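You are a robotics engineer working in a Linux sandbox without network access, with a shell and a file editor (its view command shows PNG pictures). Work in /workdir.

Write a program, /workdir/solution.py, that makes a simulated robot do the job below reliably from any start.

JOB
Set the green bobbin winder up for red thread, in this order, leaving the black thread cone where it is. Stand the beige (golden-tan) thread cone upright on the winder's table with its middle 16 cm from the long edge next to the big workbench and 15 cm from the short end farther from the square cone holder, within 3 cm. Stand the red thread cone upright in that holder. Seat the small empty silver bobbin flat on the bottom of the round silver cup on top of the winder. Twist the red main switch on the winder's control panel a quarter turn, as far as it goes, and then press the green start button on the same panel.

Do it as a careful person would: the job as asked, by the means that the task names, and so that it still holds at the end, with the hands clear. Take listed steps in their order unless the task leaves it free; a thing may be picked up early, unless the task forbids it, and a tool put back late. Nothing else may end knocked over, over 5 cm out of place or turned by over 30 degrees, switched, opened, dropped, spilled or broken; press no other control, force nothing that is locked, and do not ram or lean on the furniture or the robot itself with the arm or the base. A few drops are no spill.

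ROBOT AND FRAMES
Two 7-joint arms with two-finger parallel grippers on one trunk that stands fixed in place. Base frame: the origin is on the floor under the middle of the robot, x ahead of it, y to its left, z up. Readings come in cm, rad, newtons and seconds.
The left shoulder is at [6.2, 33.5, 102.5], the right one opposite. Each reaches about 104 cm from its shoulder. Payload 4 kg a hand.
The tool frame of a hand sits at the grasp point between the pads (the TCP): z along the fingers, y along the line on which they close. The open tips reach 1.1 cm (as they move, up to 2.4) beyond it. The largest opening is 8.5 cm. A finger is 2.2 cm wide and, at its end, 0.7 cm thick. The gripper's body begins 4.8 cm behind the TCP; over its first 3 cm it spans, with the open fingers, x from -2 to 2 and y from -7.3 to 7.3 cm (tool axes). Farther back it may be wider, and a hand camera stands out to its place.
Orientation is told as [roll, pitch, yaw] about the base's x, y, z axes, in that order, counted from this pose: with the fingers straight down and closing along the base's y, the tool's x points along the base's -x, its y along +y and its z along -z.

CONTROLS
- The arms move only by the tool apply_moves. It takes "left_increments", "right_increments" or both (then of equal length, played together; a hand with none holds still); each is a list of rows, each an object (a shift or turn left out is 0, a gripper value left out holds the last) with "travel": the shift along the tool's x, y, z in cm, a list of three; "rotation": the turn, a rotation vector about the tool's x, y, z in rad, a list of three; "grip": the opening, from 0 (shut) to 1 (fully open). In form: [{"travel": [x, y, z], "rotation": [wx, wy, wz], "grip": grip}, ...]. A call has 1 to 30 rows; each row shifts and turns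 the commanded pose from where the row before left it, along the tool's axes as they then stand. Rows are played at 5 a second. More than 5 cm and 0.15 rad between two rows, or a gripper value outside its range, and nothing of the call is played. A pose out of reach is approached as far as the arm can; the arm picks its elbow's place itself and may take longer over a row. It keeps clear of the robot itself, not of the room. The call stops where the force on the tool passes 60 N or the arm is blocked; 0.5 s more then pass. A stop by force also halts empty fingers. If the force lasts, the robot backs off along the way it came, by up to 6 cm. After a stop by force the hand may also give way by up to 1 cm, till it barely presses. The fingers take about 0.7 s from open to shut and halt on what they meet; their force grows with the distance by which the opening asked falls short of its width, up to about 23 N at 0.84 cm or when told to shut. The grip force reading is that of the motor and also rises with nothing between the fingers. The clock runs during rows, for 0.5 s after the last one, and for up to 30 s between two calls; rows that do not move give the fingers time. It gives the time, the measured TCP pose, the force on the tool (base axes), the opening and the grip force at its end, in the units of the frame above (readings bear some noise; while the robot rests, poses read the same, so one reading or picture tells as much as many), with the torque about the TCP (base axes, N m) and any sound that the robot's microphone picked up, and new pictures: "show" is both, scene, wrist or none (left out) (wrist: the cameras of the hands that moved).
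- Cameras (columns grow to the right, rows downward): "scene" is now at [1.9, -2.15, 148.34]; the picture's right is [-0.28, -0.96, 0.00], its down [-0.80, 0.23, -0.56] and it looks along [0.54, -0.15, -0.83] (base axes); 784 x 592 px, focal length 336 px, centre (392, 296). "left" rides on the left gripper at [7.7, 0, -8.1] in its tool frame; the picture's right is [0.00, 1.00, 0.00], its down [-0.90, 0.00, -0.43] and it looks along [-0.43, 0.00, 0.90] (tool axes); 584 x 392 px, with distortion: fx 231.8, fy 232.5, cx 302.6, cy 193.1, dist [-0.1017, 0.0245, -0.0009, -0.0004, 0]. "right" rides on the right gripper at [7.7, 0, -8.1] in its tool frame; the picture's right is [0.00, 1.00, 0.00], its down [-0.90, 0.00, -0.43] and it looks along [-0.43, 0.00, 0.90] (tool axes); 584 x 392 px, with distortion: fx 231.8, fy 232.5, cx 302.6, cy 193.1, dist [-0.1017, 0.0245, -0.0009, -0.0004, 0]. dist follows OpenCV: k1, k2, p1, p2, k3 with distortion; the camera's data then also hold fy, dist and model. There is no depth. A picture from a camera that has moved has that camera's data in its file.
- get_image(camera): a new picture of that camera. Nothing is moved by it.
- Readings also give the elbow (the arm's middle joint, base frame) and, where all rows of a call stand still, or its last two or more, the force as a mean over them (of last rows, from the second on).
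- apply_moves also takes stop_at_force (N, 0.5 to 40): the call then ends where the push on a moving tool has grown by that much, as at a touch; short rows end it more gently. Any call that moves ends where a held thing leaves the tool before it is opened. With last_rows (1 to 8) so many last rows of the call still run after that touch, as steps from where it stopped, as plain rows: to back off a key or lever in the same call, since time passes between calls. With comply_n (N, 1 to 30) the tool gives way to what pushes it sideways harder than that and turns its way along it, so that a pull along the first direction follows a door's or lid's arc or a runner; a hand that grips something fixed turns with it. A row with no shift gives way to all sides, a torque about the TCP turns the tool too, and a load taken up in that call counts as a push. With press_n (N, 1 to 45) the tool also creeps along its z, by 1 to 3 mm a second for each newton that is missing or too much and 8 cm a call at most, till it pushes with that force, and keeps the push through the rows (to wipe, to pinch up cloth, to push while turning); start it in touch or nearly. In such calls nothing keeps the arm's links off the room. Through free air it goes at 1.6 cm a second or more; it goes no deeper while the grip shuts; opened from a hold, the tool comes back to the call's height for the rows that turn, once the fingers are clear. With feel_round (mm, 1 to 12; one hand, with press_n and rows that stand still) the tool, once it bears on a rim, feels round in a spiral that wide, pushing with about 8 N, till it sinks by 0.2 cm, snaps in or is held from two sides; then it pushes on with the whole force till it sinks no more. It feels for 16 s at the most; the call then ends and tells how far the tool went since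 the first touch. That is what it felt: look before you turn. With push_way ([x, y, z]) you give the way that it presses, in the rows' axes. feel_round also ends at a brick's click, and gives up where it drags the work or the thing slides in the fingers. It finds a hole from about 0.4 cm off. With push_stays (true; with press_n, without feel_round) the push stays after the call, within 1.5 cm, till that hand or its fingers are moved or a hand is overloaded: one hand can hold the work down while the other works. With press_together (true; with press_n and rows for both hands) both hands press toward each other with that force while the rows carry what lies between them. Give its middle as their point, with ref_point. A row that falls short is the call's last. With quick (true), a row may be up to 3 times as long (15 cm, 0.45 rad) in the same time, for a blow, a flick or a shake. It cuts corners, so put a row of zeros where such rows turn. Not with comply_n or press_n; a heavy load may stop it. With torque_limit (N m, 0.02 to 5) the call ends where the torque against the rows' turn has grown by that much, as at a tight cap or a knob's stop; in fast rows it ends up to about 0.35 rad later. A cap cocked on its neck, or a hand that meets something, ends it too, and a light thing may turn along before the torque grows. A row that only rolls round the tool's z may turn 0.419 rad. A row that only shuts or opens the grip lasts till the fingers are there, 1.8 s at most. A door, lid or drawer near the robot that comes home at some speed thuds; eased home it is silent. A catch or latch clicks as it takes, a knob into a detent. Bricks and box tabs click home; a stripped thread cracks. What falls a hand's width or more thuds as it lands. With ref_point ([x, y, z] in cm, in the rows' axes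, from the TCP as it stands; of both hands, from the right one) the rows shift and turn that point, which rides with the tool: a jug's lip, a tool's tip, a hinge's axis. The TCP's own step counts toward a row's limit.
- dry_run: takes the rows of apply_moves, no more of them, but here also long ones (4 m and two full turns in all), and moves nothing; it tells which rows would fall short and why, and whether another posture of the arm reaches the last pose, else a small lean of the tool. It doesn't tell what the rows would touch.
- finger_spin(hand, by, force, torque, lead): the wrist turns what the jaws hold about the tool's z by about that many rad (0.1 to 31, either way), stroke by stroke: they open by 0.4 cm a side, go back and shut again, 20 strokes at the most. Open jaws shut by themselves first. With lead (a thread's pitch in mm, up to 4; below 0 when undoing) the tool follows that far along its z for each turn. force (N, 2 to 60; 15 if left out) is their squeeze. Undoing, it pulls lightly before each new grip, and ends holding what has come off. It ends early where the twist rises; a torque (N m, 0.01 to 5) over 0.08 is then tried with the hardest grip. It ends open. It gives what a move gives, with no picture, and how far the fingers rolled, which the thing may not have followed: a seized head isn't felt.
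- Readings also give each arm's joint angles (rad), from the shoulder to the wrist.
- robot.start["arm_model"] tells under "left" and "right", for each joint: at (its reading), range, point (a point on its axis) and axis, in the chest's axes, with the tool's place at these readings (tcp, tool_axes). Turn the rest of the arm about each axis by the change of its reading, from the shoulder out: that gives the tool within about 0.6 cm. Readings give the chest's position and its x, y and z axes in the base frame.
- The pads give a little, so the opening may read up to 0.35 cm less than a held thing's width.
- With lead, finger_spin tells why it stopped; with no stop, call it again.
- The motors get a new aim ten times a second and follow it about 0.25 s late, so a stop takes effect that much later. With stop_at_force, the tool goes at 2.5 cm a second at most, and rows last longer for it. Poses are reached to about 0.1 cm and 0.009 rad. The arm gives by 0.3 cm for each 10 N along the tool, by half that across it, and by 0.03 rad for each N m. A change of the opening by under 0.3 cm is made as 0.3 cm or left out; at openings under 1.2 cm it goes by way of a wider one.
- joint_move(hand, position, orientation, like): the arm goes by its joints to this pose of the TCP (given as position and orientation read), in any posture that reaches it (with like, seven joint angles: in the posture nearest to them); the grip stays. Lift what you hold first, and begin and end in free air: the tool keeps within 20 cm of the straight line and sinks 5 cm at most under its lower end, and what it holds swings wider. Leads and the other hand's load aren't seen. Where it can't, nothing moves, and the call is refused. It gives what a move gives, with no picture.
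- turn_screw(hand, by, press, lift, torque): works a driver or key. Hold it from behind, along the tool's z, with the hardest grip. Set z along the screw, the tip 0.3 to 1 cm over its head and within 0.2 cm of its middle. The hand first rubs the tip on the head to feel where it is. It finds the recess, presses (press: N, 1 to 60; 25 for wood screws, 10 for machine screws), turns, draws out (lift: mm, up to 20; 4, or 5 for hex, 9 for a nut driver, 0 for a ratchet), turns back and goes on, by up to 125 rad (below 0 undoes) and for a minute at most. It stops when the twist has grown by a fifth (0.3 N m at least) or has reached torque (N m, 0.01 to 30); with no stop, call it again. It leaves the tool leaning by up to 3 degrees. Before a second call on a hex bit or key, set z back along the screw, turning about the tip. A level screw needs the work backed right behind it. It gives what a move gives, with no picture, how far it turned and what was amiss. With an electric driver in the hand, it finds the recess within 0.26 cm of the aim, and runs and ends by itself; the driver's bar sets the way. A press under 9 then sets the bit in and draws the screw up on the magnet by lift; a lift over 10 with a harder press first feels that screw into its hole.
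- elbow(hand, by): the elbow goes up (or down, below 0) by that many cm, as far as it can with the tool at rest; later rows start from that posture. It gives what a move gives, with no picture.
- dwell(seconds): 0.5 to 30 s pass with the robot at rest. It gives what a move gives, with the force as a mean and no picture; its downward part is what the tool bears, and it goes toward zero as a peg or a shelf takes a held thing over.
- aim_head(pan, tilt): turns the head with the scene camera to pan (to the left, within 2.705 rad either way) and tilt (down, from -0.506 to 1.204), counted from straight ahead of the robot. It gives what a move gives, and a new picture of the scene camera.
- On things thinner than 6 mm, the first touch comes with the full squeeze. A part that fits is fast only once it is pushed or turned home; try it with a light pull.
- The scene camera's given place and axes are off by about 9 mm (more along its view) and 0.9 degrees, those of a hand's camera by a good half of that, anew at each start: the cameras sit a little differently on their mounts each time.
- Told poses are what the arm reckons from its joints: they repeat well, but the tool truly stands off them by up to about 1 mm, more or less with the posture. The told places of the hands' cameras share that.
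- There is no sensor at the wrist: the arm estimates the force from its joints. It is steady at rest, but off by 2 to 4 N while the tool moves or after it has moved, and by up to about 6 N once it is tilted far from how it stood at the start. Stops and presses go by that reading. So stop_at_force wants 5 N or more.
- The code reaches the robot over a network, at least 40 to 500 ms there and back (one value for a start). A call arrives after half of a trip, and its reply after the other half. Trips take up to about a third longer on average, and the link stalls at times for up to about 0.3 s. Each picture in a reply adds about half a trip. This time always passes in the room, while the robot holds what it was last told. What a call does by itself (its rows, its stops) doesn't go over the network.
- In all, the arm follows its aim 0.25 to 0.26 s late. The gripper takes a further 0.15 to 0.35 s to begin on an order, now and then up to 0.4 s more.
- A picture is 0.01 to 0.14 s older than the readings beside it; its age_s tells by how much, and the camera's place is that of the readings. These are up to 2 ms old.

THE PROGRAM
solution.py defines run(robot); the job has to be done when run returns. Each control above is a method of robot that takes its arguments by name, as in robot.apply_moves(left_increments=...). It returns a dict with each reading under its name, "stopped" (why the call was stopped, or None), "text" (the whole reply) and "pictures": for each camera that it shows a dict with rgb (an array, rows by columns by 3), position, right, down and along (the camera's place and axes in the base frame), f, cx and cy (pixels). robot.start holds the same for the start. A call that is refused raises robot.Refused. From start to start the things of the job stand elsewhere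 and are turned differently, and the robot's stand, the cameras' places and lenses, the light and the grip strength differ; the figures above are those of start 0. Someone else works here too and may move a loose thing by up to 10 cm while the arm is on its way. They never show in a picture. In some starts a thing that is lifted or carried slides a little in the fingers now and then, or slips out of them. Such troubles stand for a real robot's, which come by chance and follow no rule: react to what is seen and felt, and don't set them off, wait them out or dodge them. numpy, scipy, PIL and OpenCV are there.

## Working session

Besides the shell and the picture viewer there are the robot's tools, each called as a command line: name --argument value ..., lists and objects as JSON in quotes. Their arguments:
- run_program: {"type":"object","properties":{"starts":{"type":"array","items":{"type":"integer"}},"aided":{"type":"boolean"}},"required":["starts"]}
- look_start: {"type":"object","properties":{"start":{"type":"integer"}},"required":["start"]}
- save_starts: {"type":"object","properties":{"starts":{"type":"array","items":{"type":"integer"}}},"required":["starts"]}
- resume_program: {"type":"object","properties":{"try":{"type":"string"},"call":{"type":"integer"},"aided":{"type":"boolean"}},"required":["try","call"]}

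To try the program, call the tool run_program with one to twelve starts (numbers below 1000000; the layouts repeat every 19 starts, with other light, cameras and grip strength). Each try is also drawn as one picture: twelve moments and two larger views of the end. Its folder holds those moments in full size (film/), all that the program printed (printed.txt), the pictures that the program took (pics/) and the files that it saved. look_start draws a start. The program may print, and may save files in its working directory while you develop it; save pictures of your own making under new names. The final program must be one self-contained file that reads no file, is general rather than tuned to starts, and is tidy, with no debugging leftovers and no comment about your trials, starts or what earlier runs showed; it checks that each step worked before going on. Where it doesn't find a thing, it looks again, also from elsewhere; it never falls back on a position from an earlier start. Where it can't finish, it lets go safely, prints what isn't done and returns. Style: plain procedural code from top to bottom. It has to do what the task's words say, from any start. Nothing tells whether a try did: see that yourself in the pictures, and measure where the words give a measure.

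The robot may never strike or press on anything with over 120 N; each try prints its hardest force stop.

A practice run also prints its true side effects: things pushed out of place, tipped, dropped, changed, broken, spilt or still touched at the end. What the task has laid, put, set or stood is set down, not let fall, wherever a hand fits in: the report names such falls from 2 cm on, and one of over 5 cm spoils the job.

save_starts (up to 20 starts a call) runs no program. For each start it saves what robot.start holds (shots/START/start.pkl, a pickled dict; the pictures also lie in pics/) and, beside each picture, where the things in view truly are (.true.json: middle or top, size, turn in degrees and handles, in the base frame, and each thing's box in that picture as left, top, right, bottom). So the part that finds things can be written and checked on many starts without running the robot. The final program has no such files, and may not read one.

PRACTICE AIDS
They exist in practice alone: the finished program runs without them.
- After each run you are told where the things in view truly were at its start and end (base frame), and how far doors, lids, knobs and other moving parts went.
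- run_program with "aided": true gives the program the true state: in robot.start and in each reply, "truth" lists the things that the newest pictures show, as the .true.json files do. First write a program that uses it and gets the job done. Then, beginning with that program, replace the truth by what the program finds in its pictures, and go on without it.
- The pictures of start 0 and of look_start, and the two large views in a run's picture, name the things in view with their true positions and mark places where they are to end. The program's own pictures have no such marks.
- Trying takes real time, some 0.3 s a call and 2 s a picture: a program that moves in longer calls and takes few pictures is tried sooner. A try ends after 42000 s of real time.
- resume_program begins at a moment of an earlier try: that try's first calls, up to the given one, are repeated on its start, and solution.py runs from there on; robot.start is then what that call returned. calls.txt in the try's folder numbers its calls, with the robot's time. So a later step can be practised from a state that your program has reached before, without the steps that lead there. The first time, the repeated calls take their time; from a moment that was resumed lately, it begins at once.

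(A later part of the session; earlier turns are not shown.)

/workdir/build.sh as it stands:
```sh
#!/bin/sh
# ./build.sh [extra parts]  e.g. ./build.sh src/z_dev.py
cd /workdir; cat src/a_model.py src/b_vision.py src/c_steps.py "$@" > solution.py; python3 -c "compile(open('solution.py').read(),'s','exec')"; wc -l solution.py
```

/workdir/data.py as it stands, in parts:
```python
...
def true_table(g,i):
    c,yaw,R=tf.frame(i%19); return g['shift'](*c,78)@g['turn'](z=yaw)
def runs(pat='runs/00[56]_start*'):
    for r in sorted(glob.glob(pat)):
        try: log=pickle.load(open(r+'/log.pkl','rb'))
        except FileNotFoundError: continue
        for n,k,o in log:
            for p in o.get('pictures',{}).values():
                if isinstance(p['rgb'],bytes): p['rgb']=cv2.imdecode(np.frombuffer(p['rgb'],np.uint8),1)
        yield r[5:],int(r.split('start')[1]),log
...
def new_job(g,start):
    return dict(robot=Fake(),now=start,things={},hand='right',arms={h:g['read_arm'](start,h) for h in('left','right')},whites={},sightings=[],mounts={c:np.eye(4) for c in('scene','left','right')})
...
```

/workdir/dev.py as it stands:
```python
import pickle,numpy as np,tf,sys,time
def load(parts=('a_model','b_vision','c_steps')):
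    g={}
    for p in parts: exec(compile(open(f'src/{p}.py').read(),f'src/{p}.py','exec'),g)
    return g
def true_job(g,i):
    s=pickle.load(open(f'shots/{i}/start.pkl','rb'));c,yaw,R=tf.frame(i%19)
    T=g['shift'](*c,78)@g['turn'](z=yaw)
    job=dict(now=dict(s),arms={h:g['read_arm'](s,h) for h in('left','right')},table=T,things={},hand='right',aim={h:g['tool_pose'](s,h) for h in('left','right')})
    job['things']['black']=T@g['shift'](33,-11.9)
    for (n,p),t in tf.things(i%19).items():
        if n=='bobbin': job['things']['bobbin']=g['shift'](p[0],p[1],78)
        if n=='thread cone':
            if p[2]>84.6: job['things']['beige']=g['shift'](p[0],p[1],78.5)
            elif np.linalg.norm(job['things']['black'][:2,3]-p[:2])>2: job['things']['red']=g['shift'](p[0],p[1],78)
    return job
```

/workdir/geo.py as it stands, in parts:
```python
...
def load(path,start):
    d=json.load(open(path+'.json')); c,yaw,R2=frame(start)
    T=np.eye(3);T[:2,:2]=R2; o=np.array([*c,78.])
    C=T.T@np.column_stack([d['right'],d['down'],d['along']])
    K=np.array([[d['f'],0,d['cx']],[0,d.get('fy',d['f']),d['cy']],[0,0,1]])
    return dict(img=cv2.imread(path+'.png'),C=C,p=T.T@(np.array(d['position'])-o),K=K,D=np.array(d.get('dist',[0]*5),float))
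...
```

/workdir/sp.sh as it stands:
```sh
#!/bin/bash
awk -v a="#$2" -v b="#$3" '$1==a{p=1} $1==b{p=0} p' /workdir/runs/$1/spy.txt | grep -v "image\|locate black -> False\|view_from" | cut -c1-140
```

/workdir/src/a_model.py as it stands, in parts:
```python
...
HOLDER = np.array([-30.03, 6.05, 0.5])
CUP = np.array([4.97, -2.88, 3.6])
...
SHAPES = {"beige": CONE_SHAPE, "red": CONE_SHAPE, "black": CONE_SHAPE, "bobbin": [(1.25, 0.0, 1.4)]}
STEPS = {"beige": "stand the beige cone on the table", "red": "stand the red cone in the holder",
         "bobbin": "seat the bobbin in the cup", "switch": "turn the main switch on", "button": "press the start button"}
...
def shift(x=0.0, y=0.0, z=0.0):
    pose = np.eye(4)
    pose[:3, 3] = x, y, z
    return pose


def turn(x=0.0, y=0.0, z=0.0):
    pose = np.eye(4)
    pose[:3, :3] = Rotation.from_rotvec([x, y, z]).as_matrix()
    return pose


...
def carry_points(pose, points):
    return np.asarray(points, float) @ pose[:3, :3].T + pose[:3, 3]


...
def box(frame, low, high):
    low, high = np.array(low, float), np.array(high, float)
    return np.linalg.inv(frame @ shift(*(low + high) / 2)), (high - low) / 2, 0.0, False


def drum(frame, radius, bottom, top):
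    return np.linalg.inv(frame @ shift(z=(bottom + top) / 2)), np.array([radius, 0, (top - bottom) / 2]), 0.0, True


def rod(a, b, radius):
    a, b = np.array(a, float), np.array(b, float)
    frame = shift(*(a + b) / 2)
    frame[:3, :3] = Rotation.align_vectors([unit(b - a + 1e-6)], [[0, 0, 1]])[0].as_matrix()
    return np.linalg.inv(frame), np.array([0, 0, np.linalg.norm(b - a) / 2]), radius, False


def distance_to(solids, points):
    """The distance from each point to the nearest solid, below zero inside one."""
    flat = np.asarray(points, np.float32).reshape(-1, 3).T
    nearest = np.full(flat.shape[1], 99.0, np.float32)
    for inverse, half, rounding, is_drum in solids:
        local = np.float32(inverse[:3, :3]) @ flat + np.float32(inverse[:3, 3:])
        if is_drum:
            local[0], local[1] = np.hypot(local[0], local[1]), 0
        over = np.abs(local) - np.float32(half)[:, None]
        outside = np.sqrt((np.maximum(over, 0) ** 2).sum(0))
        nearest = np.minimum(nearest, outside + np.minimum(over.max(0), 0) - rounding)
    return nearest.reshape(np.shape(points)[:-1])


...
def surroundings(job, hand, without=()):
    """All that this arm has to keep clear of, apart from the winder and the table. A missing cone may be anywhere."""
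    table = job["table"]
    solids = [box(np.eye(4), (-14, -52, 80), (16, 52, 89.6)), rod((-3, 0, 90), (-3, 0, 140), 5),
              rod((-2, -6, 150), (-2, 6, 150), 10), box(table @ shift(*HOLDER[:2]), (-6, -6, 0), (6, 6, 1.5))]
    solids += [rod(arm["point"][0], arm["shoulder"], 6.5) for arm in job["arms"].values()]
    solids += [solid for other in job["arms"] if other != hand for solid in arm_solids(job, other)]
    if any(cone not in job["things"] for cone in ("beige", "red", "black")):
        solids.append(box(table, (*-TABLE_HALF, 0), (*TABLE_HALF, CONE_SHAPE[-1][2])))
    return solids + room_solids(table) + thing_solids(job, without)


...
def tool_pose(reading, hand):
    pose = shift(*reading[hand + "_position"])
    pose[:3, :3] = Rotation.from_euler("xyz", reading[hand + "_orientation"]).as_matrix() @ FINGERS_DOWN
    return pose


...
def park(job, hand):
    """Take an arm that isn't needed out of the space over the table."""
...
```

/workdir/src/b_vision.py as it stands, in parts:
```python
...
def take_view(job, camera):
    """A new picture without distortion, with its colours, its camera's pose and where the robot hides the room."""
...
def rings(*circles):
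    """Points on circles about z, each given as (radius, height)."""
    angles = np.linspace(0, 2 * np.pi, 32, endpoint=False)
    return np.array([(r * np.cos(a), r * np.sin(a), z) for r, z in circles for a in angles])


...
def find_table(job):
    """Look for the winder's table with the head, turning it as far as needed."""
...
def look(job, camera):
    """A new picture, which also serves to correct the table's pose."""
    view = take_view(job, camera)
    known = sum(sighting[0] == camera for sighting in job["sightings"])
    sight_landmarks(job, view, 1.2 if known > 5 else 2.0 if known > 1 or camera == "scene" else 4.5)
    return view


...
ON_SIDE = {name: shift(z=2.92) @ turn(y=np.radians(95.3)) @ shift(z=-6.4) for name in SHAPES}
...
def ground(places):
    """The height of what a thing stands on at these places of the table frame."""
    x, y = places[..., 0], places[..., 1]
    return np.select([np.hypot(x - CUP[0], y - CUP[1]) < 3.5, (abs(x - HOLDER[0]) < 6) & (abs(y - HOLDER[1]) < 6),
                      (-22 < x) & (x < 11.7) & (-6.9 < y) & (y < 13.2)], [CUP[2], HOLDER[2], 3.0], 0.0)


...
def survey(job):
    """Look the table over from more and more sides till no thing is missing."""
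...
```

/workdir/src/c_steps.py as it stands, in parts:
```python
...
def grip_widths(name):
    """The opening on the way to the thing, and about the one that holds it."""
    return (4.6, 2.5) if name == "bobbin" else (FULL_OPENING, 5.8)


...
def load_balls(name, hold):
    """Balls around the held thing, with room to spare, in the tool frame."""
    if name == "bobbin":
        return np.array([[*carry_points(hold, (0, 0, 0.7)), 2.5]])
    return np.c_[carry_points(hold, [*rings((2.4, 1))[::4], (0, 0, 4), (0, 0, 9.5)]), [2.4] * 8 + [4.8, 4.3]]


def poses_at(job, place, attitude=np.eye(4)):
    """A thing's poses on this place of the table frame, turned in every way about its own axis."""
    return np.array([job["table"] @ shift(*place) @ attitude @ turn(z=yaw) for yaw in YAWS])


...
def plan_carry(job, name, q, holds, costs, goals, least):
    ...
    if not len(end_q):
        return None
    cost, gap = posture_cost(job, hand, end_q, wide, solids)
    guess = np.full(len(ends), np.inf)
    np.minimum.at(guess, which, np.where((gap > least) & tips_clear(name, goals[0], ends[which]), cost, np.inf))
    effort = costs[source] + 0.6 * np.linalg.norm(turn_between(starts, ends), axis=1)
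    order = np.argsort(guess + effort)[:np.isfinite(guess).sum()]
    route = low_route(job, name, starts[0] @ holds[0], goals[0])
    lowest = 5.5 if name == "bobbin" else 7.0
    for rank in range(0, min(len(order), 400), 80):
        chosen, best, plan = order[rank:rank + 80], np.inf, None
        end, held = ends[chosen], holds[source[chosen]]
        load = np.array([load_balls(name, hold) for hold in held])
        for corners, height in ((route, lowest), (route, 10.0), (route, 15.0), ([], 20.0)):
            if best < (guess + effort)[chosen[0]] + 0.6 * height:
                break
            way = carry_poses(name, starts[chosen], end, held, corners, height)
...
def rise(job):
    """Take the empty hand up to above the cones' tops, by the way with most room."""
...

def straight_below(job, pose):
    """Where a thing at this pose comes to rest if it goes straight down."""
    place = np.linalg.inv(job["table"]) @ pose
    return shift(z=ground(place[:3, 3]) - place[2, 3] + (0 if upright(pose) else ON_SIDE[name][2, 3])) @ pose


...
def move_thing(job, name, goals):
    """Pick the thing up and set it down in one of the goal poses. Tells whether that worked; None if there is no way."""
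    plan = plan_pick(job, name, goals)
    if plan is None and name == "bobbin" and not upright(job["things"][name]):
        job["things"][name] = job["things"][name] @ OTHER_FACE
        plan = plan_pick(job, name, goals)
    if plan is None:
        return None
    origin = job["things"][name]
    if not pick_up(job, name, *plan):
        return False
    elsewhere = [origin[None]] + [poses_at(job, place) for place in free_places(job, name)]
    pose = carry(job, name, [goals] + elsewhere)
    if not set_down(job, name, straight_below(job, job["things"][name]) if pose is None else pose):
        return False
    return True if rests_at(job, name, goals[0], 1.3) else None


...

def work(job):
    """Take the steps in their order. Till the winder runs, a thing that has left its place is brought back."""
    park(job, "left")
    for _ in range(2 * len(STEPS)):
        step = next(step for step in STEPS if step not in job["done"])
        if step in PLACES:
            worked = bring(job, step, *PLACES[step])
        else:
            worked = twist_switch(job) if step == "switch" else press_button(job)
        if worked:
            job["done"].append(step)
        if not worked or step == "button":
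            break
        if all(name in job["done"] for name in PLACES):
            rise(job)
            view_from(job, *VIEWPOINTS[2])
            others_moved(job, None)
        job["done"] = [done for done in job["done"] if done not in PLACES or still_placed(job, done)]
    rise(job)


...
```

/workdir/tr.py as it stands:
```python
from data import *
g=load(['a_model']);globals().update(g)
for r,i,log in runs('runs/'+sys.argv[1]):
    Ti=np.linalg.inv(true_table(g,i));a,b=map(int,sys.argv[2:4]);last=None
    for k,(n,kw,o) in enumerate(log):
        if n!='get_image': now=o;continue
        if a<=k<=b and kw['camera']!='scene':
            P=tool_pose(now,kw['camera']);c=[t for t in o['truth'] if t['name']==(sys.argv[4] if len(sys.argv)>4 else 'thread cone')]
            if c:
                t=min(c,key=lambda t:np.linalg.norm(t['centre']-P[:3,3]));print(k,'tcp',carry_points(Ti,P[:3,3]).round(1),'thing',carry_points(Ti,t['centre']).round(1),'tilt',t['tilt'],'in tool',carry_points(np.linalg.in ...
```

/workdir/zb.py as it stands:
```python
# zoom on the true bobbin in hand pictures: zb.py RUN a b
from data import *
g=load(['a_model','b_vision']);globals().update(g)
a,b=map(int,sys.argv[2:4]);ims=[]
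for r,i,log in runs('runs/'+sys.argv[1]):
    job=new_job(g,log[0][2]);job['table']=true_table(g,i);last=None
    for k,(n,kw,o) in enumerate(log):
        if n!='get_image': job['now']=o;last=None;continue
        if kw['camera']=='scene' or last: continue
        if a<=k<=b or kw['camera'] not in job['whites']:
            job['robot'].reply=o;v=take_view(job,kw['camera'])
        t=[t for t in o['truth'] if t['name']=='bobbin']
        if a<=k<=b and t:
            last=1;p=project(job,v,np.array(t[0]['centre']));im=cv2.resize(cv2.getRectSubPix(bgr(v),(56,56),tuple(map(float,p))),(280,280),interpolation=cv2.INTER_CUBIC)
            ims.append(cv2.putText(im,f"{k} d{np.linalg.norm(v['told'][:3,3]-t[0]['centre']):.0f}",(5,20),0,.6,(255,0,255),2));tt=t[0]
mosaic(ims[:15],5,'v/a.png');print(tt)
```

```bash
cd /workdir && python3 -m pyflakes --version 2>&1 | head -1; cat > lint.py <<'EOF'
import symtable,builtins,sys,ast
s=open('solution.py').read();top=symtable.symtable(s,'s','exec');names={x.get_name() for x in top.get_symbols() if x.is_assigned() or x.is_imported()}|set(dir(builtins));used=set()
def walk(t):
    for x in t.get_symbols():
        if x.is_global() and x.is_referenced():
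            used.add(x.get_name())
            if x.get_name() not in names: print('UNDEFINED',x.get_name(),'in',t.get_name())
    for c in t.get_children(): walk(c)
walk(top);print('unused',sorted(n for n in names-used-set(dir(builtins))-{'run'} if n[0]!='_'))
EOF
echo 'python3 lint.py' >> build.sh; sed -i 's/def straight_below(job, pose):/def straight_below(job, name):/; s/"""Where a thing at this pose comes to rest if it goes straight down."""/"""Where a thing comes to rest if it goes straight down."""\n    pose = job["things"][name]/; s/straight_below(job, job\["things"\]\[name\])/straight_below(job, name)/' src/c_steps.py; ./build.sh; ./sp.sh 010_start52 176 345 | grep "^  \|stop\| w0.0" | grep -v None | cut -c1-110; python3 tr.py 010_start52 165 345 bobbin | awk '{k=$0; sub(/^[0-9]+ tcp \[[^]]*\]/,"",k); sub(/in tool.*/,"",k); if(k!=l) print; l=k}'
```

```text
python3.13: No module named pyflakes
1332 solution.py
unused []
   locate bobbin -> True at [ 5.  -4.8  4.8] up0 err 0.03
   confirm bobbin -> True fit 0.00 seen 0.0 at [ 5.  -4.8  4.8] up0 err 0.03
   confirm bobbin -> True fit 0.00 seen 0.0 at [ 5.  -4.7  4.8] up0 err 0.03
#189 apply r2 t372.6 [69.14, -36.71, 84.07] F[-2.8, -3.1, 3.5] w0.0 g30.8  
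   move_thing bobbin -> False
   confirm bobbin -> True fit 0.00 seen 0.0 at [ 6.9 -3.   4.8] up0 err 0.03
   move_thing bobbin -> False
   confirm bobbin -> True fit 0.00 seen 0.0 at [ 6.9 -3.   4.8] up0 err 0.03
   confirm bobbin -> True fit 0.00 seen 0.0 at [ 6.9 -3.   4.8] up0 err 0.03
   carry bobbin -> ..
#212 apply r13 t410.7 [69.4, -33.88, 85.57] F[-1.4, -2.0, 6.7] w1.4 g40.0 stopped in row 6 (right hand): the f
   confirm bobbin -> False fit 0.50 seen 1.0
   move_thing bobbin -> False
   locate bobbin -> True at [ 5.3 -3.1  4.8] up0 err 0.03
   confirm bobbin -> True fit 0.00 seen 0.0 at [ 5.3 -3.1  4.8] up0 err 0.03
   confirm bobbin -> True fit 0.00 seen 0.0 at [ 5.3 -3.1  4.8] up0 err 0.03
   carry bobbin -> ..
#245 apply r6 t479.6 [68.14, -43.0, 81.09] F[-1.5, -0.2, 4.6] w2.85 g39.3 stopped in row 5 (right hand): the f
   confirm bobbin -> True fit 0.00 seen 0.0 at [  3.1 -13.    1.2] up0 err 0.03
   move_thing bobbin -> True
   make_way bobbin -> True
   confirm bobbin -> True fit 0.00 seen 0.0 at [  3.1 -13.    1.2] up0 err 0.03
   confirm bobbin -> True fit 0.00 seen 0.0 at [  3.1 -13.    1.2] up0 err 0.03
   carry bobbin -> ..
#267 apply r27 t527.2 [67.79, -44.55, 81.26] F[-2.1, -2.2, 4.1] w1.4 g39.6 stopped in row 23 (right hand): the
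   confirm bobbin -> True fit 0.43 seen 1.0 at [  2.6 -12.8   0.7] up1 err 0.73
   move_thing bobbin -> True
   make_way bobbin -> True
   confirm bobbin -> True fit 0.53 seen 1.0 at [  2.6 -12.8   0.7] up1 err 0.71
   confirm bobbin -> False fit 0.25 seen 1.0
   move_thing bobbin -> False
   locate bobbin -> True at [  3.1 -13.    1.2] up0 err 0.03
   confirm bobbin -> True fit 0.00 seen 0.0 at [  3.1 -13.    1.2] up0 err 0.03
   confirm bobbin -> True fit 0.00 seen 0.0 at [  3.1 -13.    1.2] up0 err 0.03
   carry bobbin -> ..
#305 apply r13 t605.0 [69.37, -33.95, 85.33] F[-1.7, -3.1, 3.0] w1.4 g40.2 stopped in row 7 (right hand): the 
   confirm bobbin -> True fit 0.50 seen 1.0 at [ 4.5 -3.2  4.3] up1 err 0.95
   move_thing bobbin -> False
   confirm bobbin -> True fit 0.44 seen 1.0 at [ 5.1 -3.   4.3] up1 err 0.63
   confirm bobbin -> False fit 0.36 seen 1.0
   move_thing bobbin -> False
   locate bobbin -> True at [ 5.  -2.6  4.8] up0 err 0.03
   confirm bobbin -> True fit 0.00 seen 0.0 at [ 5.  -2.6  4.8] up0 err 0.03
   confirm bobbin -> True fit 0.00 seen 0.0 at [ 5.  -2.6  4.8] up0 err 0.03
166 tcp [ 4.6 -6.2  8.2] thing [ 5.2 -4.3  6.8] tilt 90 in tool [-0.3 -0.1  2.4]
171 tcp [  2.4 -14.2  13.7] thing [ 4.9 -4.7  4.8] tilt 90 in tool [ 0.  -0.1 13.2]
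193 tcp [  1.9 -16.   11.5] thing [ 6.8 -2.9  4.8] tilt 90 in tool [ 1.1  1.4 15.4]
207 tcp [ 6.3 -5.1  8.3] thing [ 7.  -2.6  7.1] tilt 93 in tool [0.3 0.  2.9]
210 tcp [ 4.9 -4.   8.3] thing [ 5.1 -2.7  5.8] tilt 95 in tool [ 0.2 -0.2  2.9]
215 tcp [ 4.8 -9.5 17. ] thing [ 5.2 -3.1  4.8] tilt 90 in tool [ 0.6 -0.3 13.8]
239 tcp [ 5.1 -3.1 10.7] thing [ 5.2 -3.1  8.9] tilt 90 in tool [0.1 0.  1.8]
242 tcp [  2.8 -13.   10.7] thing [  2.8 -13.    8.8] tilt 90 in tool [-0.  -0.   1.9]
248 tcp [  2.9 -13.   14.1] thing [  2.9 -13.    1.2] tilt 90 in tool [ 0.  -0.1 12.9]
262 tcp [  1.5 -14.3   8.3] thing [  2.9 -13.    6.9] tilt 90 in tool [0.3 0.1 2.4]
265 tcp [  2.5 -14.3   8.1] thing [  2.9 -13.1   6.2] tilt 89 in tool [ 0.3 -0.1  2.3]
270 tcp [  0.6 -21.5  10.9] thing [  2.9 -13.    1.2] tilt 90 in tool [-0.1 -0.  13.1]
300 tcp [  1.4 -14.4   8.4] thing [  3.4 -12.8   7.3] tilt 89 in tool [0.3 0.3 2.7]
303 tcp [ 4.9 -4.1  8.4] thing [ 5.  -3.   5.9] tilt 89 in tool [ 0.3 -0.1  2.7]
308 tcp [ 4.9 -9.5 16.8] thing [ 4.9 -2.6  4.8] tilt 90 in tool [ 0.   0.  13.9]
341 tcp [ 4.8 -2.5 10.7] thing [ 4.7 -2.4  8.9] tilt 91 in tool [-0.2 -0.1  1.8]
344 tcp [  3.  -12.9  10.7] thing [  2.9 -12.8   8.9] tilt 91 in tool [-0.2 -0.   1.8]
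```

```bash
cd /workdir && python3 tr.py 010_start40 55 100 bobbin | awk '{k=$0; sub(/^[0-9]+ tcp \[[^]]*\]/,"",k); sub(/in tool.*/,"",k); if(k!=l) print; l=k}'; python3 tr.py 010_start48 55 100 bobbin | awk '{k=$0; sub(/^[0-9]+ tcp \[[^]]*\]/,"",k); sub(/in tool.*/,"",k); if(k!=l) print; l=k}'; python3 zb.py 010_start52 0 45; cp v/a.png v/b.png; python3 zb.py 010_start52 108 195; python3 -c "
import cv2,numpy as np
a=np.vstack([cv2.imread('v/b.png'),cv2.imread('v/a.png')]);cv2.imwrite('v/a.png',cv2.resize(a,None,fx=.7,fy=.7))"
```

```text
57 tcp [  4.3 -13.9   8.4] thing [  4.9 -12.9   6.2] tilt 0 in tool [-0.1  0.   2.5]
60 tcp [  7.5 -19.5   8.4] thing [  8.  -17.3   7.3] tilt 90 in tool [-0.2 -0.   2.5]
65 tcp [  5.3 -28.7  12.9] thing [13.2 -8.9  0.7] tilt 0 in tool [-0.  -3.2 24.4]
92 tcp [12.9 -9.   8.3] thing [13.3 -9.   6.2] tilt 0 in tool [-0.  -0.   2.1]
95 tcp [  6.7 -13.3   8.3] thing [  7.  -13.2   6.2] tilt 0 in tool [-0.   0.   2.1]
100 tcp [  5.  -14.3  13.5] thing [  7.  -13.1   0.7] tilt 0 in tool [ 0.1 -0.1 13.1]
55 tcp [  0.2 -14.8   4.9] thing [  3.1 -13.    0.7] tilt 0 in tool [-0.3 -0.2  5.4]
60 tcp [  1.8 -13.8   8.3] thing [  3.1 -13.    6.2] tilt 0 in tool [-0.2 -0.   2.6]
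63 tcp [ -9.8 -18.4   8.3] thing [ -8.3 -17.    6.8] tilt 90 in tool [-0.2  0.1  2.6]
68 tcp [-15.9 -23.8  10.1] thing [ -8.4 -16.8   1.2] tilt 90 in tool [-0.2  0.2 13.6]
94 tcp [ -9.8 -18.3   8.2] thing [ -8.3 -16.9   6.8] tilt 90 in tool [ 0.3 -0.1  2.4]
97 tcp [  1.8 -13.8   8.2] thing [  3.1 -13.    6.2] tilt 1 in tool [0.3 0.1 2.4]
{'name': 'bobbin', 'centre': [77.8, -23.8, 78.7], 'size': [2.6, 2.5, 1.4], 'yaw': 25.0, 'tilt': 0, 'foot_top_z': [78.0, 79.4]}
{'name': 'bobbin', 'centre': [71.2, -32.7, 82.8], 'size': [2.6, 2.5, 1.4], 'yaw': 67.0, 'tilt': 90, 'foot_top_z': [81.1, 84.6]}
```

View /workdir/v/a.png

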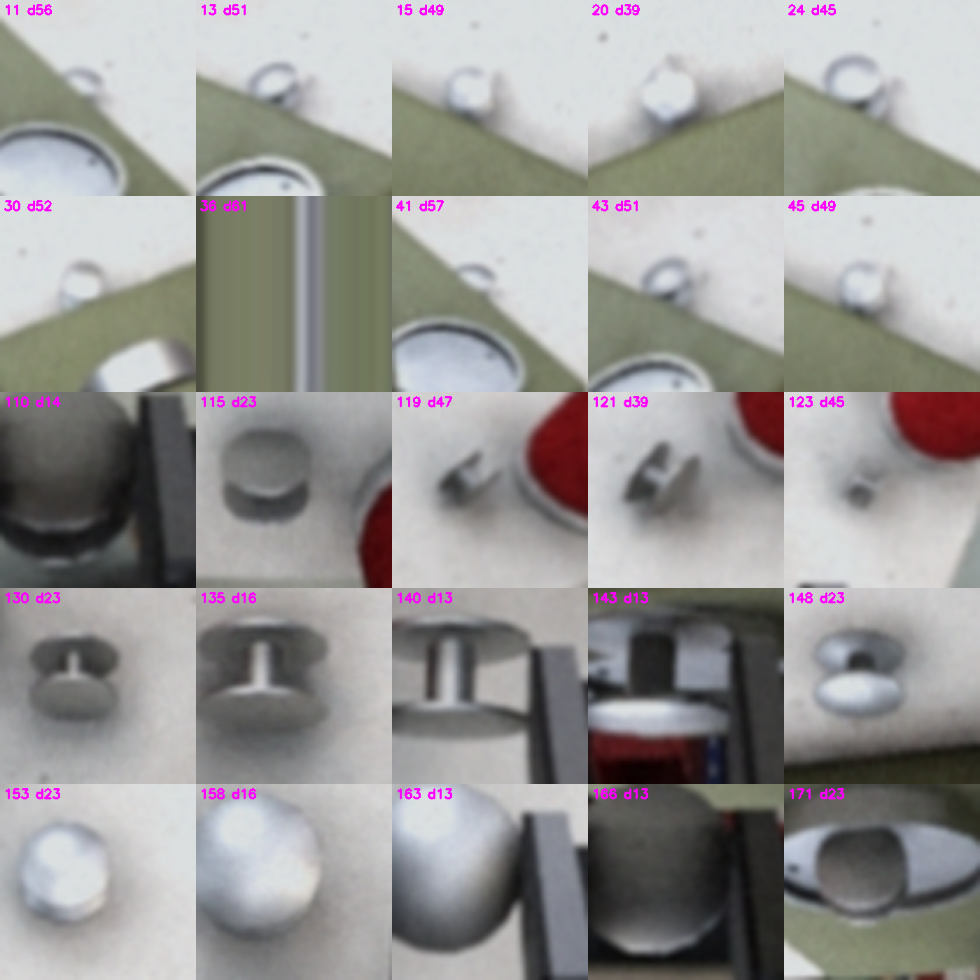

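```bash
cd /workdir && python3 - <<'EOF'
a=open('src/a_model.py').read()
a=a.replace("(high - low) / 2, 0.0, False","(high - low) / 2, 0.0, None")
a=a.replace('''def drum(frame, radius, bottom, top):
    return np.linalg.inv(frame @ shift(z=(bottom + top) / 2)), np.array([radius, 0, (top - bottom) / 2]), 0.0, True
''','''def drum(frame, radius, bottom, top, ring=0.0):
    """A cylinder about z or, given a ring's radius, a wall that reaches radius to each side of that ring."""
    return np.linalg.inv(frame @ shift(z=(bottom + top) / 2)), np.array([radius, 0, (top - bottom) / 2]), 0.0, ring
''')
a=a.replace("np.linalg.norm(b - a) / 2]), radius, False","np.linalg.norm(b - a) / 2]), radius, None")
a=a.replace("rounding, is_drum in solids","rounding, ring in solids").replace('''        if is_drum:
            local[0], local[1] = np.hypot(local[0], local[1]), 0
''','''        if ring is not None:
            local[0], local[1] = np.hypot(local[0], local[1]) - ring, 0
''')
a=a.replace('''box(table @ shift(*HOLDER[:2]), (-6, -6, 0), (6, 6, 1.5))]
''','''box(table @ shift(*HOLDER[:2]), (-6, -6, 0), (6, 6, 1.5)),
              drum(table @ shift(*CUP), 0.15, 0, 0.4, ring=3.55)]
''')
open('src/a_model.py','w').write(a)
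c=open('src/c_steps.py').read()
c=c.replace('(4.6, 2.5) if','(3.7, 2.5) if').replace('lowest = 5.5 if','lowest = 6.0 if').replace('(0, 0, 0.7)), 2.5]])','(0, 0, 0.7)), 2.0]])')
open('src/c_steps.py','w').write(c)
y=open('src/y_rim.py').read()
y=y[:y.index('def work(')]+'''_mt=move_thing
def work(job):
    import pickle
    rng=np.random.default_rng(int(abs(job['table'][0,3])*1000));park(job,'left');survey(job);job['rims']=[];job['done']=['beige','red'];T=job['table']
    for rep in range(3):
        for n in range(40):
            k=rep if n<25 else 0
            p=np.r_[np.array([(3,-13),(3,-9),(10,0)][k])+rng.uniform(-1,1,2)*[(16,4),(10,1),(6,9)][k],0]
            if np.ptp(ground(p+rings((1.5,0))))>0 or (ground(p)>2 and p[0]<1) or ground(p)>3.2: continue
            p[2]=ground(p);hd=rng.uniform(-3.14,3.14);G=poses_at(job,p,turn(z=hd)@ON_SIDE['bobbin']);job.setdefault('rim',G[0]);r=_mt(job,'bobbin',G)
            if r is not None: break
        print('rim at',p.round(1),round(np.degrees(hd)),r)
        job['things'].pop('bobbin',None);rise(job);survey(job)
        pickle.dump(job['rims'],open('rims.pkl','wb'))
        if not r and job['tb']['tilt']%180>30: break
    rise(job);job['done']=list(STEPS)
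'''
open('src/y_rim.py','w').write(y)
EOF
export OMP_NUM_THREADS=1; (python3 t2.py 0 1 2 3 4 5 6 7 8 > o1 & python3 t2.py 9 10 11 12 13 14 15 16 17 18 > o2; wait; cat o1 o2 | sed 's/ | beige.*| bobbin//' | tr '\n' ';'); ./build.sh src/y_rim.py src/z_dev.py
```

```text
0 yaw-66/t10 h6 (-16,-17) (3,-11) (5,-3) 2s;1 yaw-46/t10 h6 (15,7) (5,-3) 1s;2 yaw-59/t10 h6 (12,-9) (5,-3) 1s;3 yaw91/t30 h6 (-5,-15) (3,-13) (5,-3) 1s;4 yaw100/t20 h6 (-9,-15) (3,-13) (5,-3) 2s;5 yaw102/t20 h6 (-14,-18) (3,-11) (5,-3) 2s;6 yaw87/t30 h6 (10,-8) (5,-3) 1s;7 yaw71/t20 h6 (18,2) (5,-3) 2s;8 yaw-79/t10 h6 (-10,-14) (3,-13) (5,-3) 1s;9 yaw-15/t10 h6 (9,-15) (5,-3) 1s;10 yaw86/t30 h6 (9,-8) (5,-3) 1s;11 yaw88/t30 h6 (-6,-14) (3,-13) (5,-3) 1s;12 yaw25/t10 h6 (-7,-19) (3,-11) (5,-3) 2s;13 yaw-88/t10 h6 (7,-10) (5,-3) 2s;14 yaw-5/t10 h6 (14,5) (5,-3) 1s;15 yaw59/t10 h6 (-3,-15) (3,-11) (5,-3) 2s;16 yaw-27/t10 h6 (-5,-19) (3,-11) (5,-3) 3s;17 yaw53/t10 h6 (-6,-13) (3,-13) (5,-3) 1s;18 yaw103/t30 h6 (-14,-14) (-15,-15) (3,-13) (5,-3) 1s;1411 solution.py
unused []
```

run_program --starts '[57,61,68,72,83]' --aided true

```text
start 57: the program ran to its end; ended at 259 s after 118 calls; force stops 0; side effects: none; picture: runs/011_start57/film.png
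truly, at the start (base frame, cm): thread cone middle [36.0, 1.3, 84.9], turned 6.0 degrees; winder table top [66.5, -1.3, 78.0], turned -174.0 degrees; thread cone middle [86.5, -9.1, 84.4], turned 67.0 degrees; bobbin winder cone holder top [36.0, 1.3, 78.5], turned 6.0 degrees; bobbin middle [52.7, -20.3, 78.7], turned 79.0 degrees; bobbin winder cup top [71.8, -3.7, 81.6], turned 6.0 degrees; bobbin winder main switch middle [50.8, -11.6, 87.4], turned to -0.0 degrees (shut 0.0, open 90.0); bobbin winder start button middle [60.1, -9.6, 87.5], slid to -0.0 (shut 0.0, open 0.4); bobbin winder drive wheel middle [67.8, 6.9, 86.5], turned to -0.0 degrees (shut 0.0, open 360.0); bobbin winder turning cup middle [71.8, -3.7, 81.5], turned to 0.0 degrees (shut 0.0, open 360.0)
truly, at the end (base frame, cm): thread cone middle [36.0, 1.3, 84.9], turned 6.0 degrees; winder table top [66.5, -1.3, 78.0], turned -174.0 degrees; thread cone middle [86.5, -9.1, 84.4], turned 67.0 degrees; bobbin middle [69.3, -10.2, 79.2], turned 17.0 degrees; bobbin winder cup top [71.8, -3.7, 81.6], turned 6.0 degrees; bobbin winder main switch middle [50.8, -11.6, 87.4], turned to -0.0 degrees (shut 0.0, open 90.0); bobbin winder start button middle [60.1, -9.6, 87.5], slid to -0.0 (shut 0.0, open 0.4); lining scraps middle [38.9, 66.1, 92.5], turned 91.0 degrees; bobbin winder drive wheel middle [67.8, 6.9, 86.5], turned to -0.0 degrees (shut 0.0, open 360.0); bobbin winder turning cup middle [71.8, -3.7, 81.5], turned to 0.0 degrees (shut 0.0, open 360.0); bagged pair middle [53.3, 63.7, 104.5], turned 76.0 degrees
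truly, parts that move: bobbin winder main switch turns from 0 (shut) to 90 (open) degrees: -0 at the start, -0 to -0 on the way, -0 at the end; bobbin winder start button slides from 0 (shut) to 4 (open) mm: -0 at the start, -0 to -0 on the way, -0 at the end; bobbin winder drive wheel turns from 0 (shut) to 360 (open) degrees: -0 at the start, -0 to -0 on the way, -0 at the end; bobbin winder turning cup turns from 0 (shut) to 360 (open) degrees: 0 at the start, 0 to 0 on the way, 0 at the end
rim at [ -5.9 -12.8   0. ] -128 True
rim at [ 3.1 -8.8  0. ] -101 True
rim at [ 1.9 -9.   0. ] -79 True
All done
cpu 79

start 61: the program ran to its end; ended at 324 s after 131 calls; force stops 0; side effects: none; picture: runs/011_start61/film.png
truly, at the start (base frame, cm): thread cone middle [32.8, -0.2, 84.9], turned 5.0 degrees; winder table top [63.2, -3.5, 78.0], turned -175.0 degrees; thread cone middle [85.7, -20.0, 84.4], turned 45.0 degrees; bobbin winder cone holder top [32.8, -0.2, 78.5], turned 5.0 degrees; bobbin middle [55.4, -19.2, 78.7], turned -37.0 degrees; bobbin winder cup top [68.5, -6.0, 81.6], turned 5.0 degrees; bobbin winder main switch middle [47.4, -13.4, 87.4], turned to -0.0 degrees (shut 0.0, open 90.0); bobbin winder start button middle [56.7, -11.7, 87.5], slid to -0.0 (shut 0.0, open 0.4); bobbin winder drive wheel middle [64.8, 4.7, 86.5], turned to -0.0 degrees (shut 0.0, open 360.0); bobbin winder turning cup middle [68.5, -6.0, 81.5], turned to 0.0 degrees (shut 0.0, open 360.0); bagged pair middle [57.7, 51.5, 93.4], turned -15.0 degrees
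truly, at the end (base frame, cm): thread cone middle [32.8, -0.2, 84.9], turned 5.0 degrees; winder table top [63.2, -3.5, 78.0], turned -175.0 degrees; thread cone middle [85.7, -20.0, 84.4], turned 45.0 degrees; bobbin middle [79.7, -6.0, 79.2], turned 118.0 degrees; bobbin winder cup top [68.5, -6.0, 81.6], turned 5.0 degrees; bobbin winder main switch middle [47.4, -13.4, 87.4], turned to -0.0 degrees (shut 0.0, open 90.0); bobbin winder start button middle [56.7, -11.7, 87.5], slid to -0.0 (shut 0.0, open 0.4); lining scraps middle [37.2, 64.5, 92.5], turned 90.0 degrees; bobbin winder drive wheel middle [64.8, 4.7, 86.5], turned to -0.0 degrees (shut 0.0, open 360.0); bobbin winder turning cup middle [68.5, -6.0, 81.5], turned to 0.0 degrees (shut 0.0, open 360.0); bagged pair middle [51.6, 61.8, 104.5], turned 75.0 degrees
truly, parts that move: bobbin winder main switch turns from 0 (shut) to 90 (open) degrees: -0 at the start, -0 to -0 on the way, -0 at the end; bobbin winder start button slides from 0 (shut) to 4 (open) mm: -0 at the start, -0 to -0 on the way, -0 at the end; bobbin winder drive wheel turns from 0 (shut) to 360 (open) degrees: -0 at the start, -0 to -0 on the way, -0 at the end; bobbin winder turning cup turns from 0 (shut) to 360 (open) degrees: 0 at the start, 0 to 0 on the way, 0 at the end
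#15 locate black -> False
#19 locate black -> False
#25 locate black -> False
rim at [ -2.9 -10.7   0. ] -97 True
rim at [11.4 -9.9  0. ] -103 True
rim at [16. -4.  0.] -158 True
All done
cpu 68

start 68: the program ran to its end; ended at 226 s after 106 calls; force stops 0; side effects: none; picture: runs/011_start68/film.png
truly, at the start (base frame, cm): thread cone middle [38.5, -8.6, 84.9], turned 2.0 degrees; winder table top [68.7, -13.7, 78.0], turned -178.0 degrees; thread cone middle [87.9, -22.1, 84.4], turned -60.0 degrees; bobbin winder cone holder top [38.5, -8.6, 78.5], turned 2.0 degrees; bobbin middle [62.7, -26.1, 78.7], turned 159.0 degrees; bobbin winder cup top [73.8, -16.5, 81.6], turned 2.0 degrees; bobbin winder main switch middle [52.3, -22.7, 87.4], turned to -0.0 degrees (shut 0.0, open 90.0); bobbin winder start button middle [61.7, -21.5, 87.5], slid to -0.0 (shut 0.0, open 0.4)
truly, at the end (base frame, cm): thread cone middle [38.5, -8.6, 84.9], turned 2.0 degrees; winder table top [68.7, -13.7, 78.0], turned -178.0 degrees; thread cone middle [87.9, -22.1, 84.4], turned -60.0 degrees; bobbin middle [76.8, -27.7, 79.2], turned -51.0 degrees; bobbin winder cup top [73.8, -16.5, 81.6], turned 2.0 degrees; bobbin winder main switch middle [52.3, -22.7, 87.4], turned to -0.0 degrees (shut 0.0, open 90.0); bobbin winder start button middle [61.7, -21.5, 87.5], slid to -0.0 (shut 0.0, open 0.4); bobbin winder drive wheel middle [70.7, -5.6, 86.5], turned to -0.0 degrees (shut 0.0, open 360.0); bobbin winder turning cup middle [73.8, -16.5, 81.5], turned to 0.0 degrees (shut 0.0, open 360.0); court shoe middle [50.3, 69.8, 94.1], turned 6.0 degrees; lining scraps middle [46.7, 55.8, 92.5], turned 87.0 degrees
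truly, parts that move: bobbin winder main switch turns from 0 (shut) to 90 (open) degrees: -0 at the start, -0 to -0 on the way, -0 at the end; bobbin winder start button slides from 0 (shut) to 4 (open) mm: -0 at the start, -0 to -0 on the way, -0 at the end; bobbin winder drive wheel turns from 0 (shut) to 360 (open) degrees: -0 at the start, -0 to -0 on the way, -0 at the end; bobbin winder turning cup turns from 0 (shut) to 360 (open) degrees: 0 at the start, 0 to 0 on the way, 0 at the end
rim at [ 15.4 -16.5   0. ] -176 True
rim at [ 4.8 -9.6  0. ] -122 True
rim at [  7.7 -14.3   0. ] -143 True
All done
cpu 72

start 72: the program ran to its end; ended at 249 s after 106 calls; force stops 0; side effects: none; picture: runs/011_start72/film.png
truly, at the start (base frame, cm): thread cone middle [39.6, -7.7, 84.9], turned 1.0 degrees; winder table top [69.8, -13.0, 78.0], turned -179.0 degrees; thread cone middle [80.1, -30.2, 84.4], turned 70.0 degrees; bobbin winder cone holder top [39.6, -7.7, 78.5], turned 1.0 degrees; bobbin middle [67.5, -27.9, 78.7], turned 134.0 degrees; bobbin winder cup top [74.9, -15.8, 81.6], turned 1.0 degrees; bobbin winder main switch middle [53.3, -21.9, 87.4], turned to -0.0 degrees (shut 0.0, open 90.0); bobbin winder start button middle [62.7, -20.7, 87.5], slid to -0.0 (shut 0.0, open 0.4); bobbin winder drive wheel middle [71.8, -4.9, 86.5], turned to -0.0 degrees (shut 0.0, open 360.0)
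truly, at the end (base frame, cm): thread cone middle [39.6, -7.7, 84.9], turned 1.0 degrees; winder table top [69.8, -13.0, 78.0], turned -179.0 degrees; thread cone middle [80.1, -30.2, 84.4], turned 70.0 degrees; bobbin middle [65.1, -26.9, 78.7], turned -61.0 degrees; bobbin winder cup top [74.9, -15.8, 81.6], turned 1.0 degrees; bobbin winder main switch middle [53.3, -21.9, 87.4], turned to -0.0 degrees (shut 0.0, open 90.0); bobbin winder start button middle [62.7, -20.7, 87.5], slid to -0.0 (shut 0.0, open 0.4); bobbin winder drive wheel middle [71.8, -4.9, 86.5], turned to -0.0 degrees (shut 0.0, open 360.0); bobbin winder turning cup middle [74.9, -15.8, 81.5], turned to 0.0 degrees (shut 0.0, open 360.0); lining scraps middle [48.2, 56.6, 92.5], turned 86.0 degrees; bagged pair middle [62.4, 52.9, 104.5], turned 71.0 degrees
truly, parts that move: bobbin winder main switch turns from 0 (shut) to 90 (open) degrees: -0 at the start, -0 to -0 on the way, -0 at the end; bobbin winder start button slides from 0 (shut) to 4 (open) mm: -0 at the start, -0 to -0 on the way, -0 at the end; bobbin winder drive wheel turns from 0 (shut) to 360 (open) degrees: -0 at the start, -0 to -0 on the way, -0 at the end; bobbin winder turning cup turns from 0 (shut) to 360 (open) degrees: 0 at the start, 0 to 0 on the way, 0 at the end
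rim at [ -3.  -13.5   0. ] -111 True
rim at [ -8.4 -15.9   0. ] -121 True
#90 stopped in row 6 (right hand): the held thing left the tool; the comma 
#90 carry bobbin -> None
#95 confirm bobbin -> False fit -0.08 seen 1.0
rim at [  0.2 -14.8   0. ] -94 False
All done
cpu 97

start 83: the program ran to its end; ended at 221 s after 111 calls; force stops 0; side effects: none; picture: runs/011_start83/film.png
truly, at the start (base frame, cm): thread cone middle [86.7, -16.5, 84.9], turned -131.0 degrees; winder table top [62.5, -35.2, 78.0], turned 49.0 degrees; thread cone middle [39.7, -45.5, 84.4], turned 75.0 degrees; bobbin winder cone holder top [86.7, -16.5, 78.5], turned -131.0 degrees; bobbin middle [52.2, -50.0, 78.7], turned -47.0 degrees; bobbin winder cup top [56.9, -37.0, 81.6], turned -131.0 degrees; bobbin winder main switch middle [67.1, -17.0, 87.4], turned to -0.0 degrees (shut 0.0, open 90.0); bobbin winder start button middle [61.6, -24.7, 87.5], slid to -0.0 (shut 0.0, open 0.4); nail box middle [82.5, 52.4, 92.7], turned -21.0 degrees; heel nailer emergency stop middle [80.7, 51.1, 125.4], slid to 0.0 (shut 0.0, open 0.8); thread cone middle [31.7, -52.1, 84.4], turned -41.0 degrees
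truly, at the end (base frame, cm): thread cone middle [86.7, -16.5, 84.9], turned -131.0 degrees; winder table top [62.5, -35.2, 78.0], turned 49.0 degrees; thread cone middle [39.7, -45.5, 84.4], turned 75.0 degrees; bobbin winder cone holder top [86.7, -16.5, 78.5], turned -131.0 degrees; bobbin middle [59.9, -45.5, 82.2], turned 77.0 degrees; bobbin winder cup top [56.9, -37.0, 81.6], turned -131.0 degrees; bobbin winder main switch middle [67.1, -17.0, 87.4], turned to -0.0 degrees (shut 0.0, open 90.0); bobbin winder start button middle [61.6, -24.7, 87.5], slid to -0.0 (shut 0.0, open 0.4); nail box middle [82.5, 52.4, 92.7], turned -21.0 degrees; heel nailer emergency stop middle [80.7, 51.1, 125.4], slid to 0.0 (shut 0.0, open 0.8); bobbin winder turning cup middle [56.9, -37.0, 81.5], turned to 0.0 degrees (shut 0.0, open 360.0); bobbin winder drive wheel middle [67.0, -42.1, 86.5], turned to -0.0 degrees (shut 0.0, open 360.0); thread cone middle [31.7, -52.1, 84.4], turned -41.0 degrees
truly, parts that move: bobbin winder main switch turns from 0 (shut) to 90 (open) degrees: -0 at the start, -0 to -0 on the way, -0 at the end; bobbin winder start button slides from 0 (shut) to 4 (open) mm: -0 at the start, -0 to -0 on the way, -0 at the end; heel nailer emergency stop slides from 0 (shut) to 8 (open) mm: 0 at the start, 0 to 0 on the way, 0 at the end; bobbin winder turning cup turns from 0 (shut) to 360 (open) degrees: 0 at the start, 0 to 0 on the way, 0 at the end; bobbin winder drive wheel turns from 0 (shut) to 360 (open) degrees: -0 at the start, -0 to -0 on the way, -0 at the end
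rim at [  8.9 -10.2   0. ] -149 True
rim at [ 7.7 -9.2  0. ] -79 True
rim at [9.3 5.  3. ] -63 True
All done
cpu 52
```

```bash
cd /workdir; cat > cases.py <<'EOF'
# python3 cases.py PATTERN  caches the table fit per image; cases() yields survey / close cases
from data import *
import os
g=load();globals().update(g)
def prep(pat):
    for r in sorted(glob.glob('runs/'+pat)):
        if os.path.exists(r+'/fit.pkl'): continue
        for _,i,log in runs(r):
            job=new_job(g,log[0][2]);out={}
            for k,(n,kw,o) in enumerate(log):
                if n!='get_image': job['now']=o;continue
                job['robot'].reply=o
                if 'table' not in job: find_table(job)
                elif k<40 or kw['camera']!='scene' and job['now']['right_finger_force']<5 and k%2: look(job,kw['camera'])
                out[k]=(job['table'],job['mounts'])
            pickle.dump((out,job['whites']),open(r+'/fit.pkl','wb'))
def cases(pat):
    for r,i,log in runs('runs/'+pat):
        fit,whites=pickle.load(open(f'runs/{r}/fit.pkl','rb'));job=new_job(g,log[0][2]);job.update(whites=whites,missed={n:[] for n in SHAPES})
        rims=[p for _,p in pickle.load(open(f'runs/{r}/rims.pkl','rb'))] if os.path.exists(f'runs/{r}/rims.pkl') else []
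        T=true_table(g,i)
        if r=='009_start22': rims=[T@shift(2.9,-8.3)@turn(z=-0.05)@ON_SIDE['bobbin']]
        txt=open(f'runs/{r}/spy.txt').read();sv=[int(x) for x in re.findall(r'view_from  -> True\n#(\d+) image',txt)]
        def view(k,log=log,job=job):
            job['now']=next(o for n,_,o in log[k::-1] if n!='get_image');job['robot'].reply=log[k][2];return take_view(job,log[k][1]['camera'])
        def truth(ks):
            t=[t for k in ks for t in log[k][2].get('truth',[]) if t['name']=='bobbin']
            if not t: return None
            c=np.array(t[-1]['centre'])
            if not 45<t[-1]['tilt']<135: P=T.copy()
            else:
                P=[p for p in rims if np.linalg.norm(carry_points(p,(0,0,.7))-c)<.5]
                if not P or r=='010_start52' and ks[0]>189: return None
                P=P[0].copy()
            P[:3,3]+=c-carry_points(P,(0,0,.7));return P
        groups=[]
        for k in sv:
            if groups and all(n!='apply_moves' for n,_,_ in log[groups[-1][-1]:k]) and len(groups[-1])<7: groups[-1].append(k)
            else: groups.append([k])
        for ks in groups:
            if len(ks)>2:
                sc=next(k for k in range(ks[2],len(log)) if log[k][1].get('camera')=='scene');job['table'],job['mounts']=fit[sc];job['things']={};yield 'survey',r,ks,job,view,truth(ks),sc
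        for k,(n,kw,o) in enumerate(log):
            if n=='get_image' and kw['camera']!='scene' and k not in sv and log[k-1][0]!='get_image' and log[k-1][2]['right_finger_force']<5 and log[k-1][2]['right_width']<5:
                P=truth([k])
                if P is not None and np.linalg.norm(carry_points(np.linalg.inv(tool_pose(log[k-1][2],'right')),P[:3,3])-[0,0,9])<7:
                    job['table'],job['mounts']=fit[k];job['things']={};yield 'close',r,[k],job,view,P,None
if __name__=='__main__': prep(sys.argv[1])
EOF
export OMP_NUM_THREADS=1; time (python3 cases.py '00[89]*' & python3 cases.py '01*'; wait)
```

```text
real	2m48.197s
user	5m8.933s
sys	0m1.538s
```

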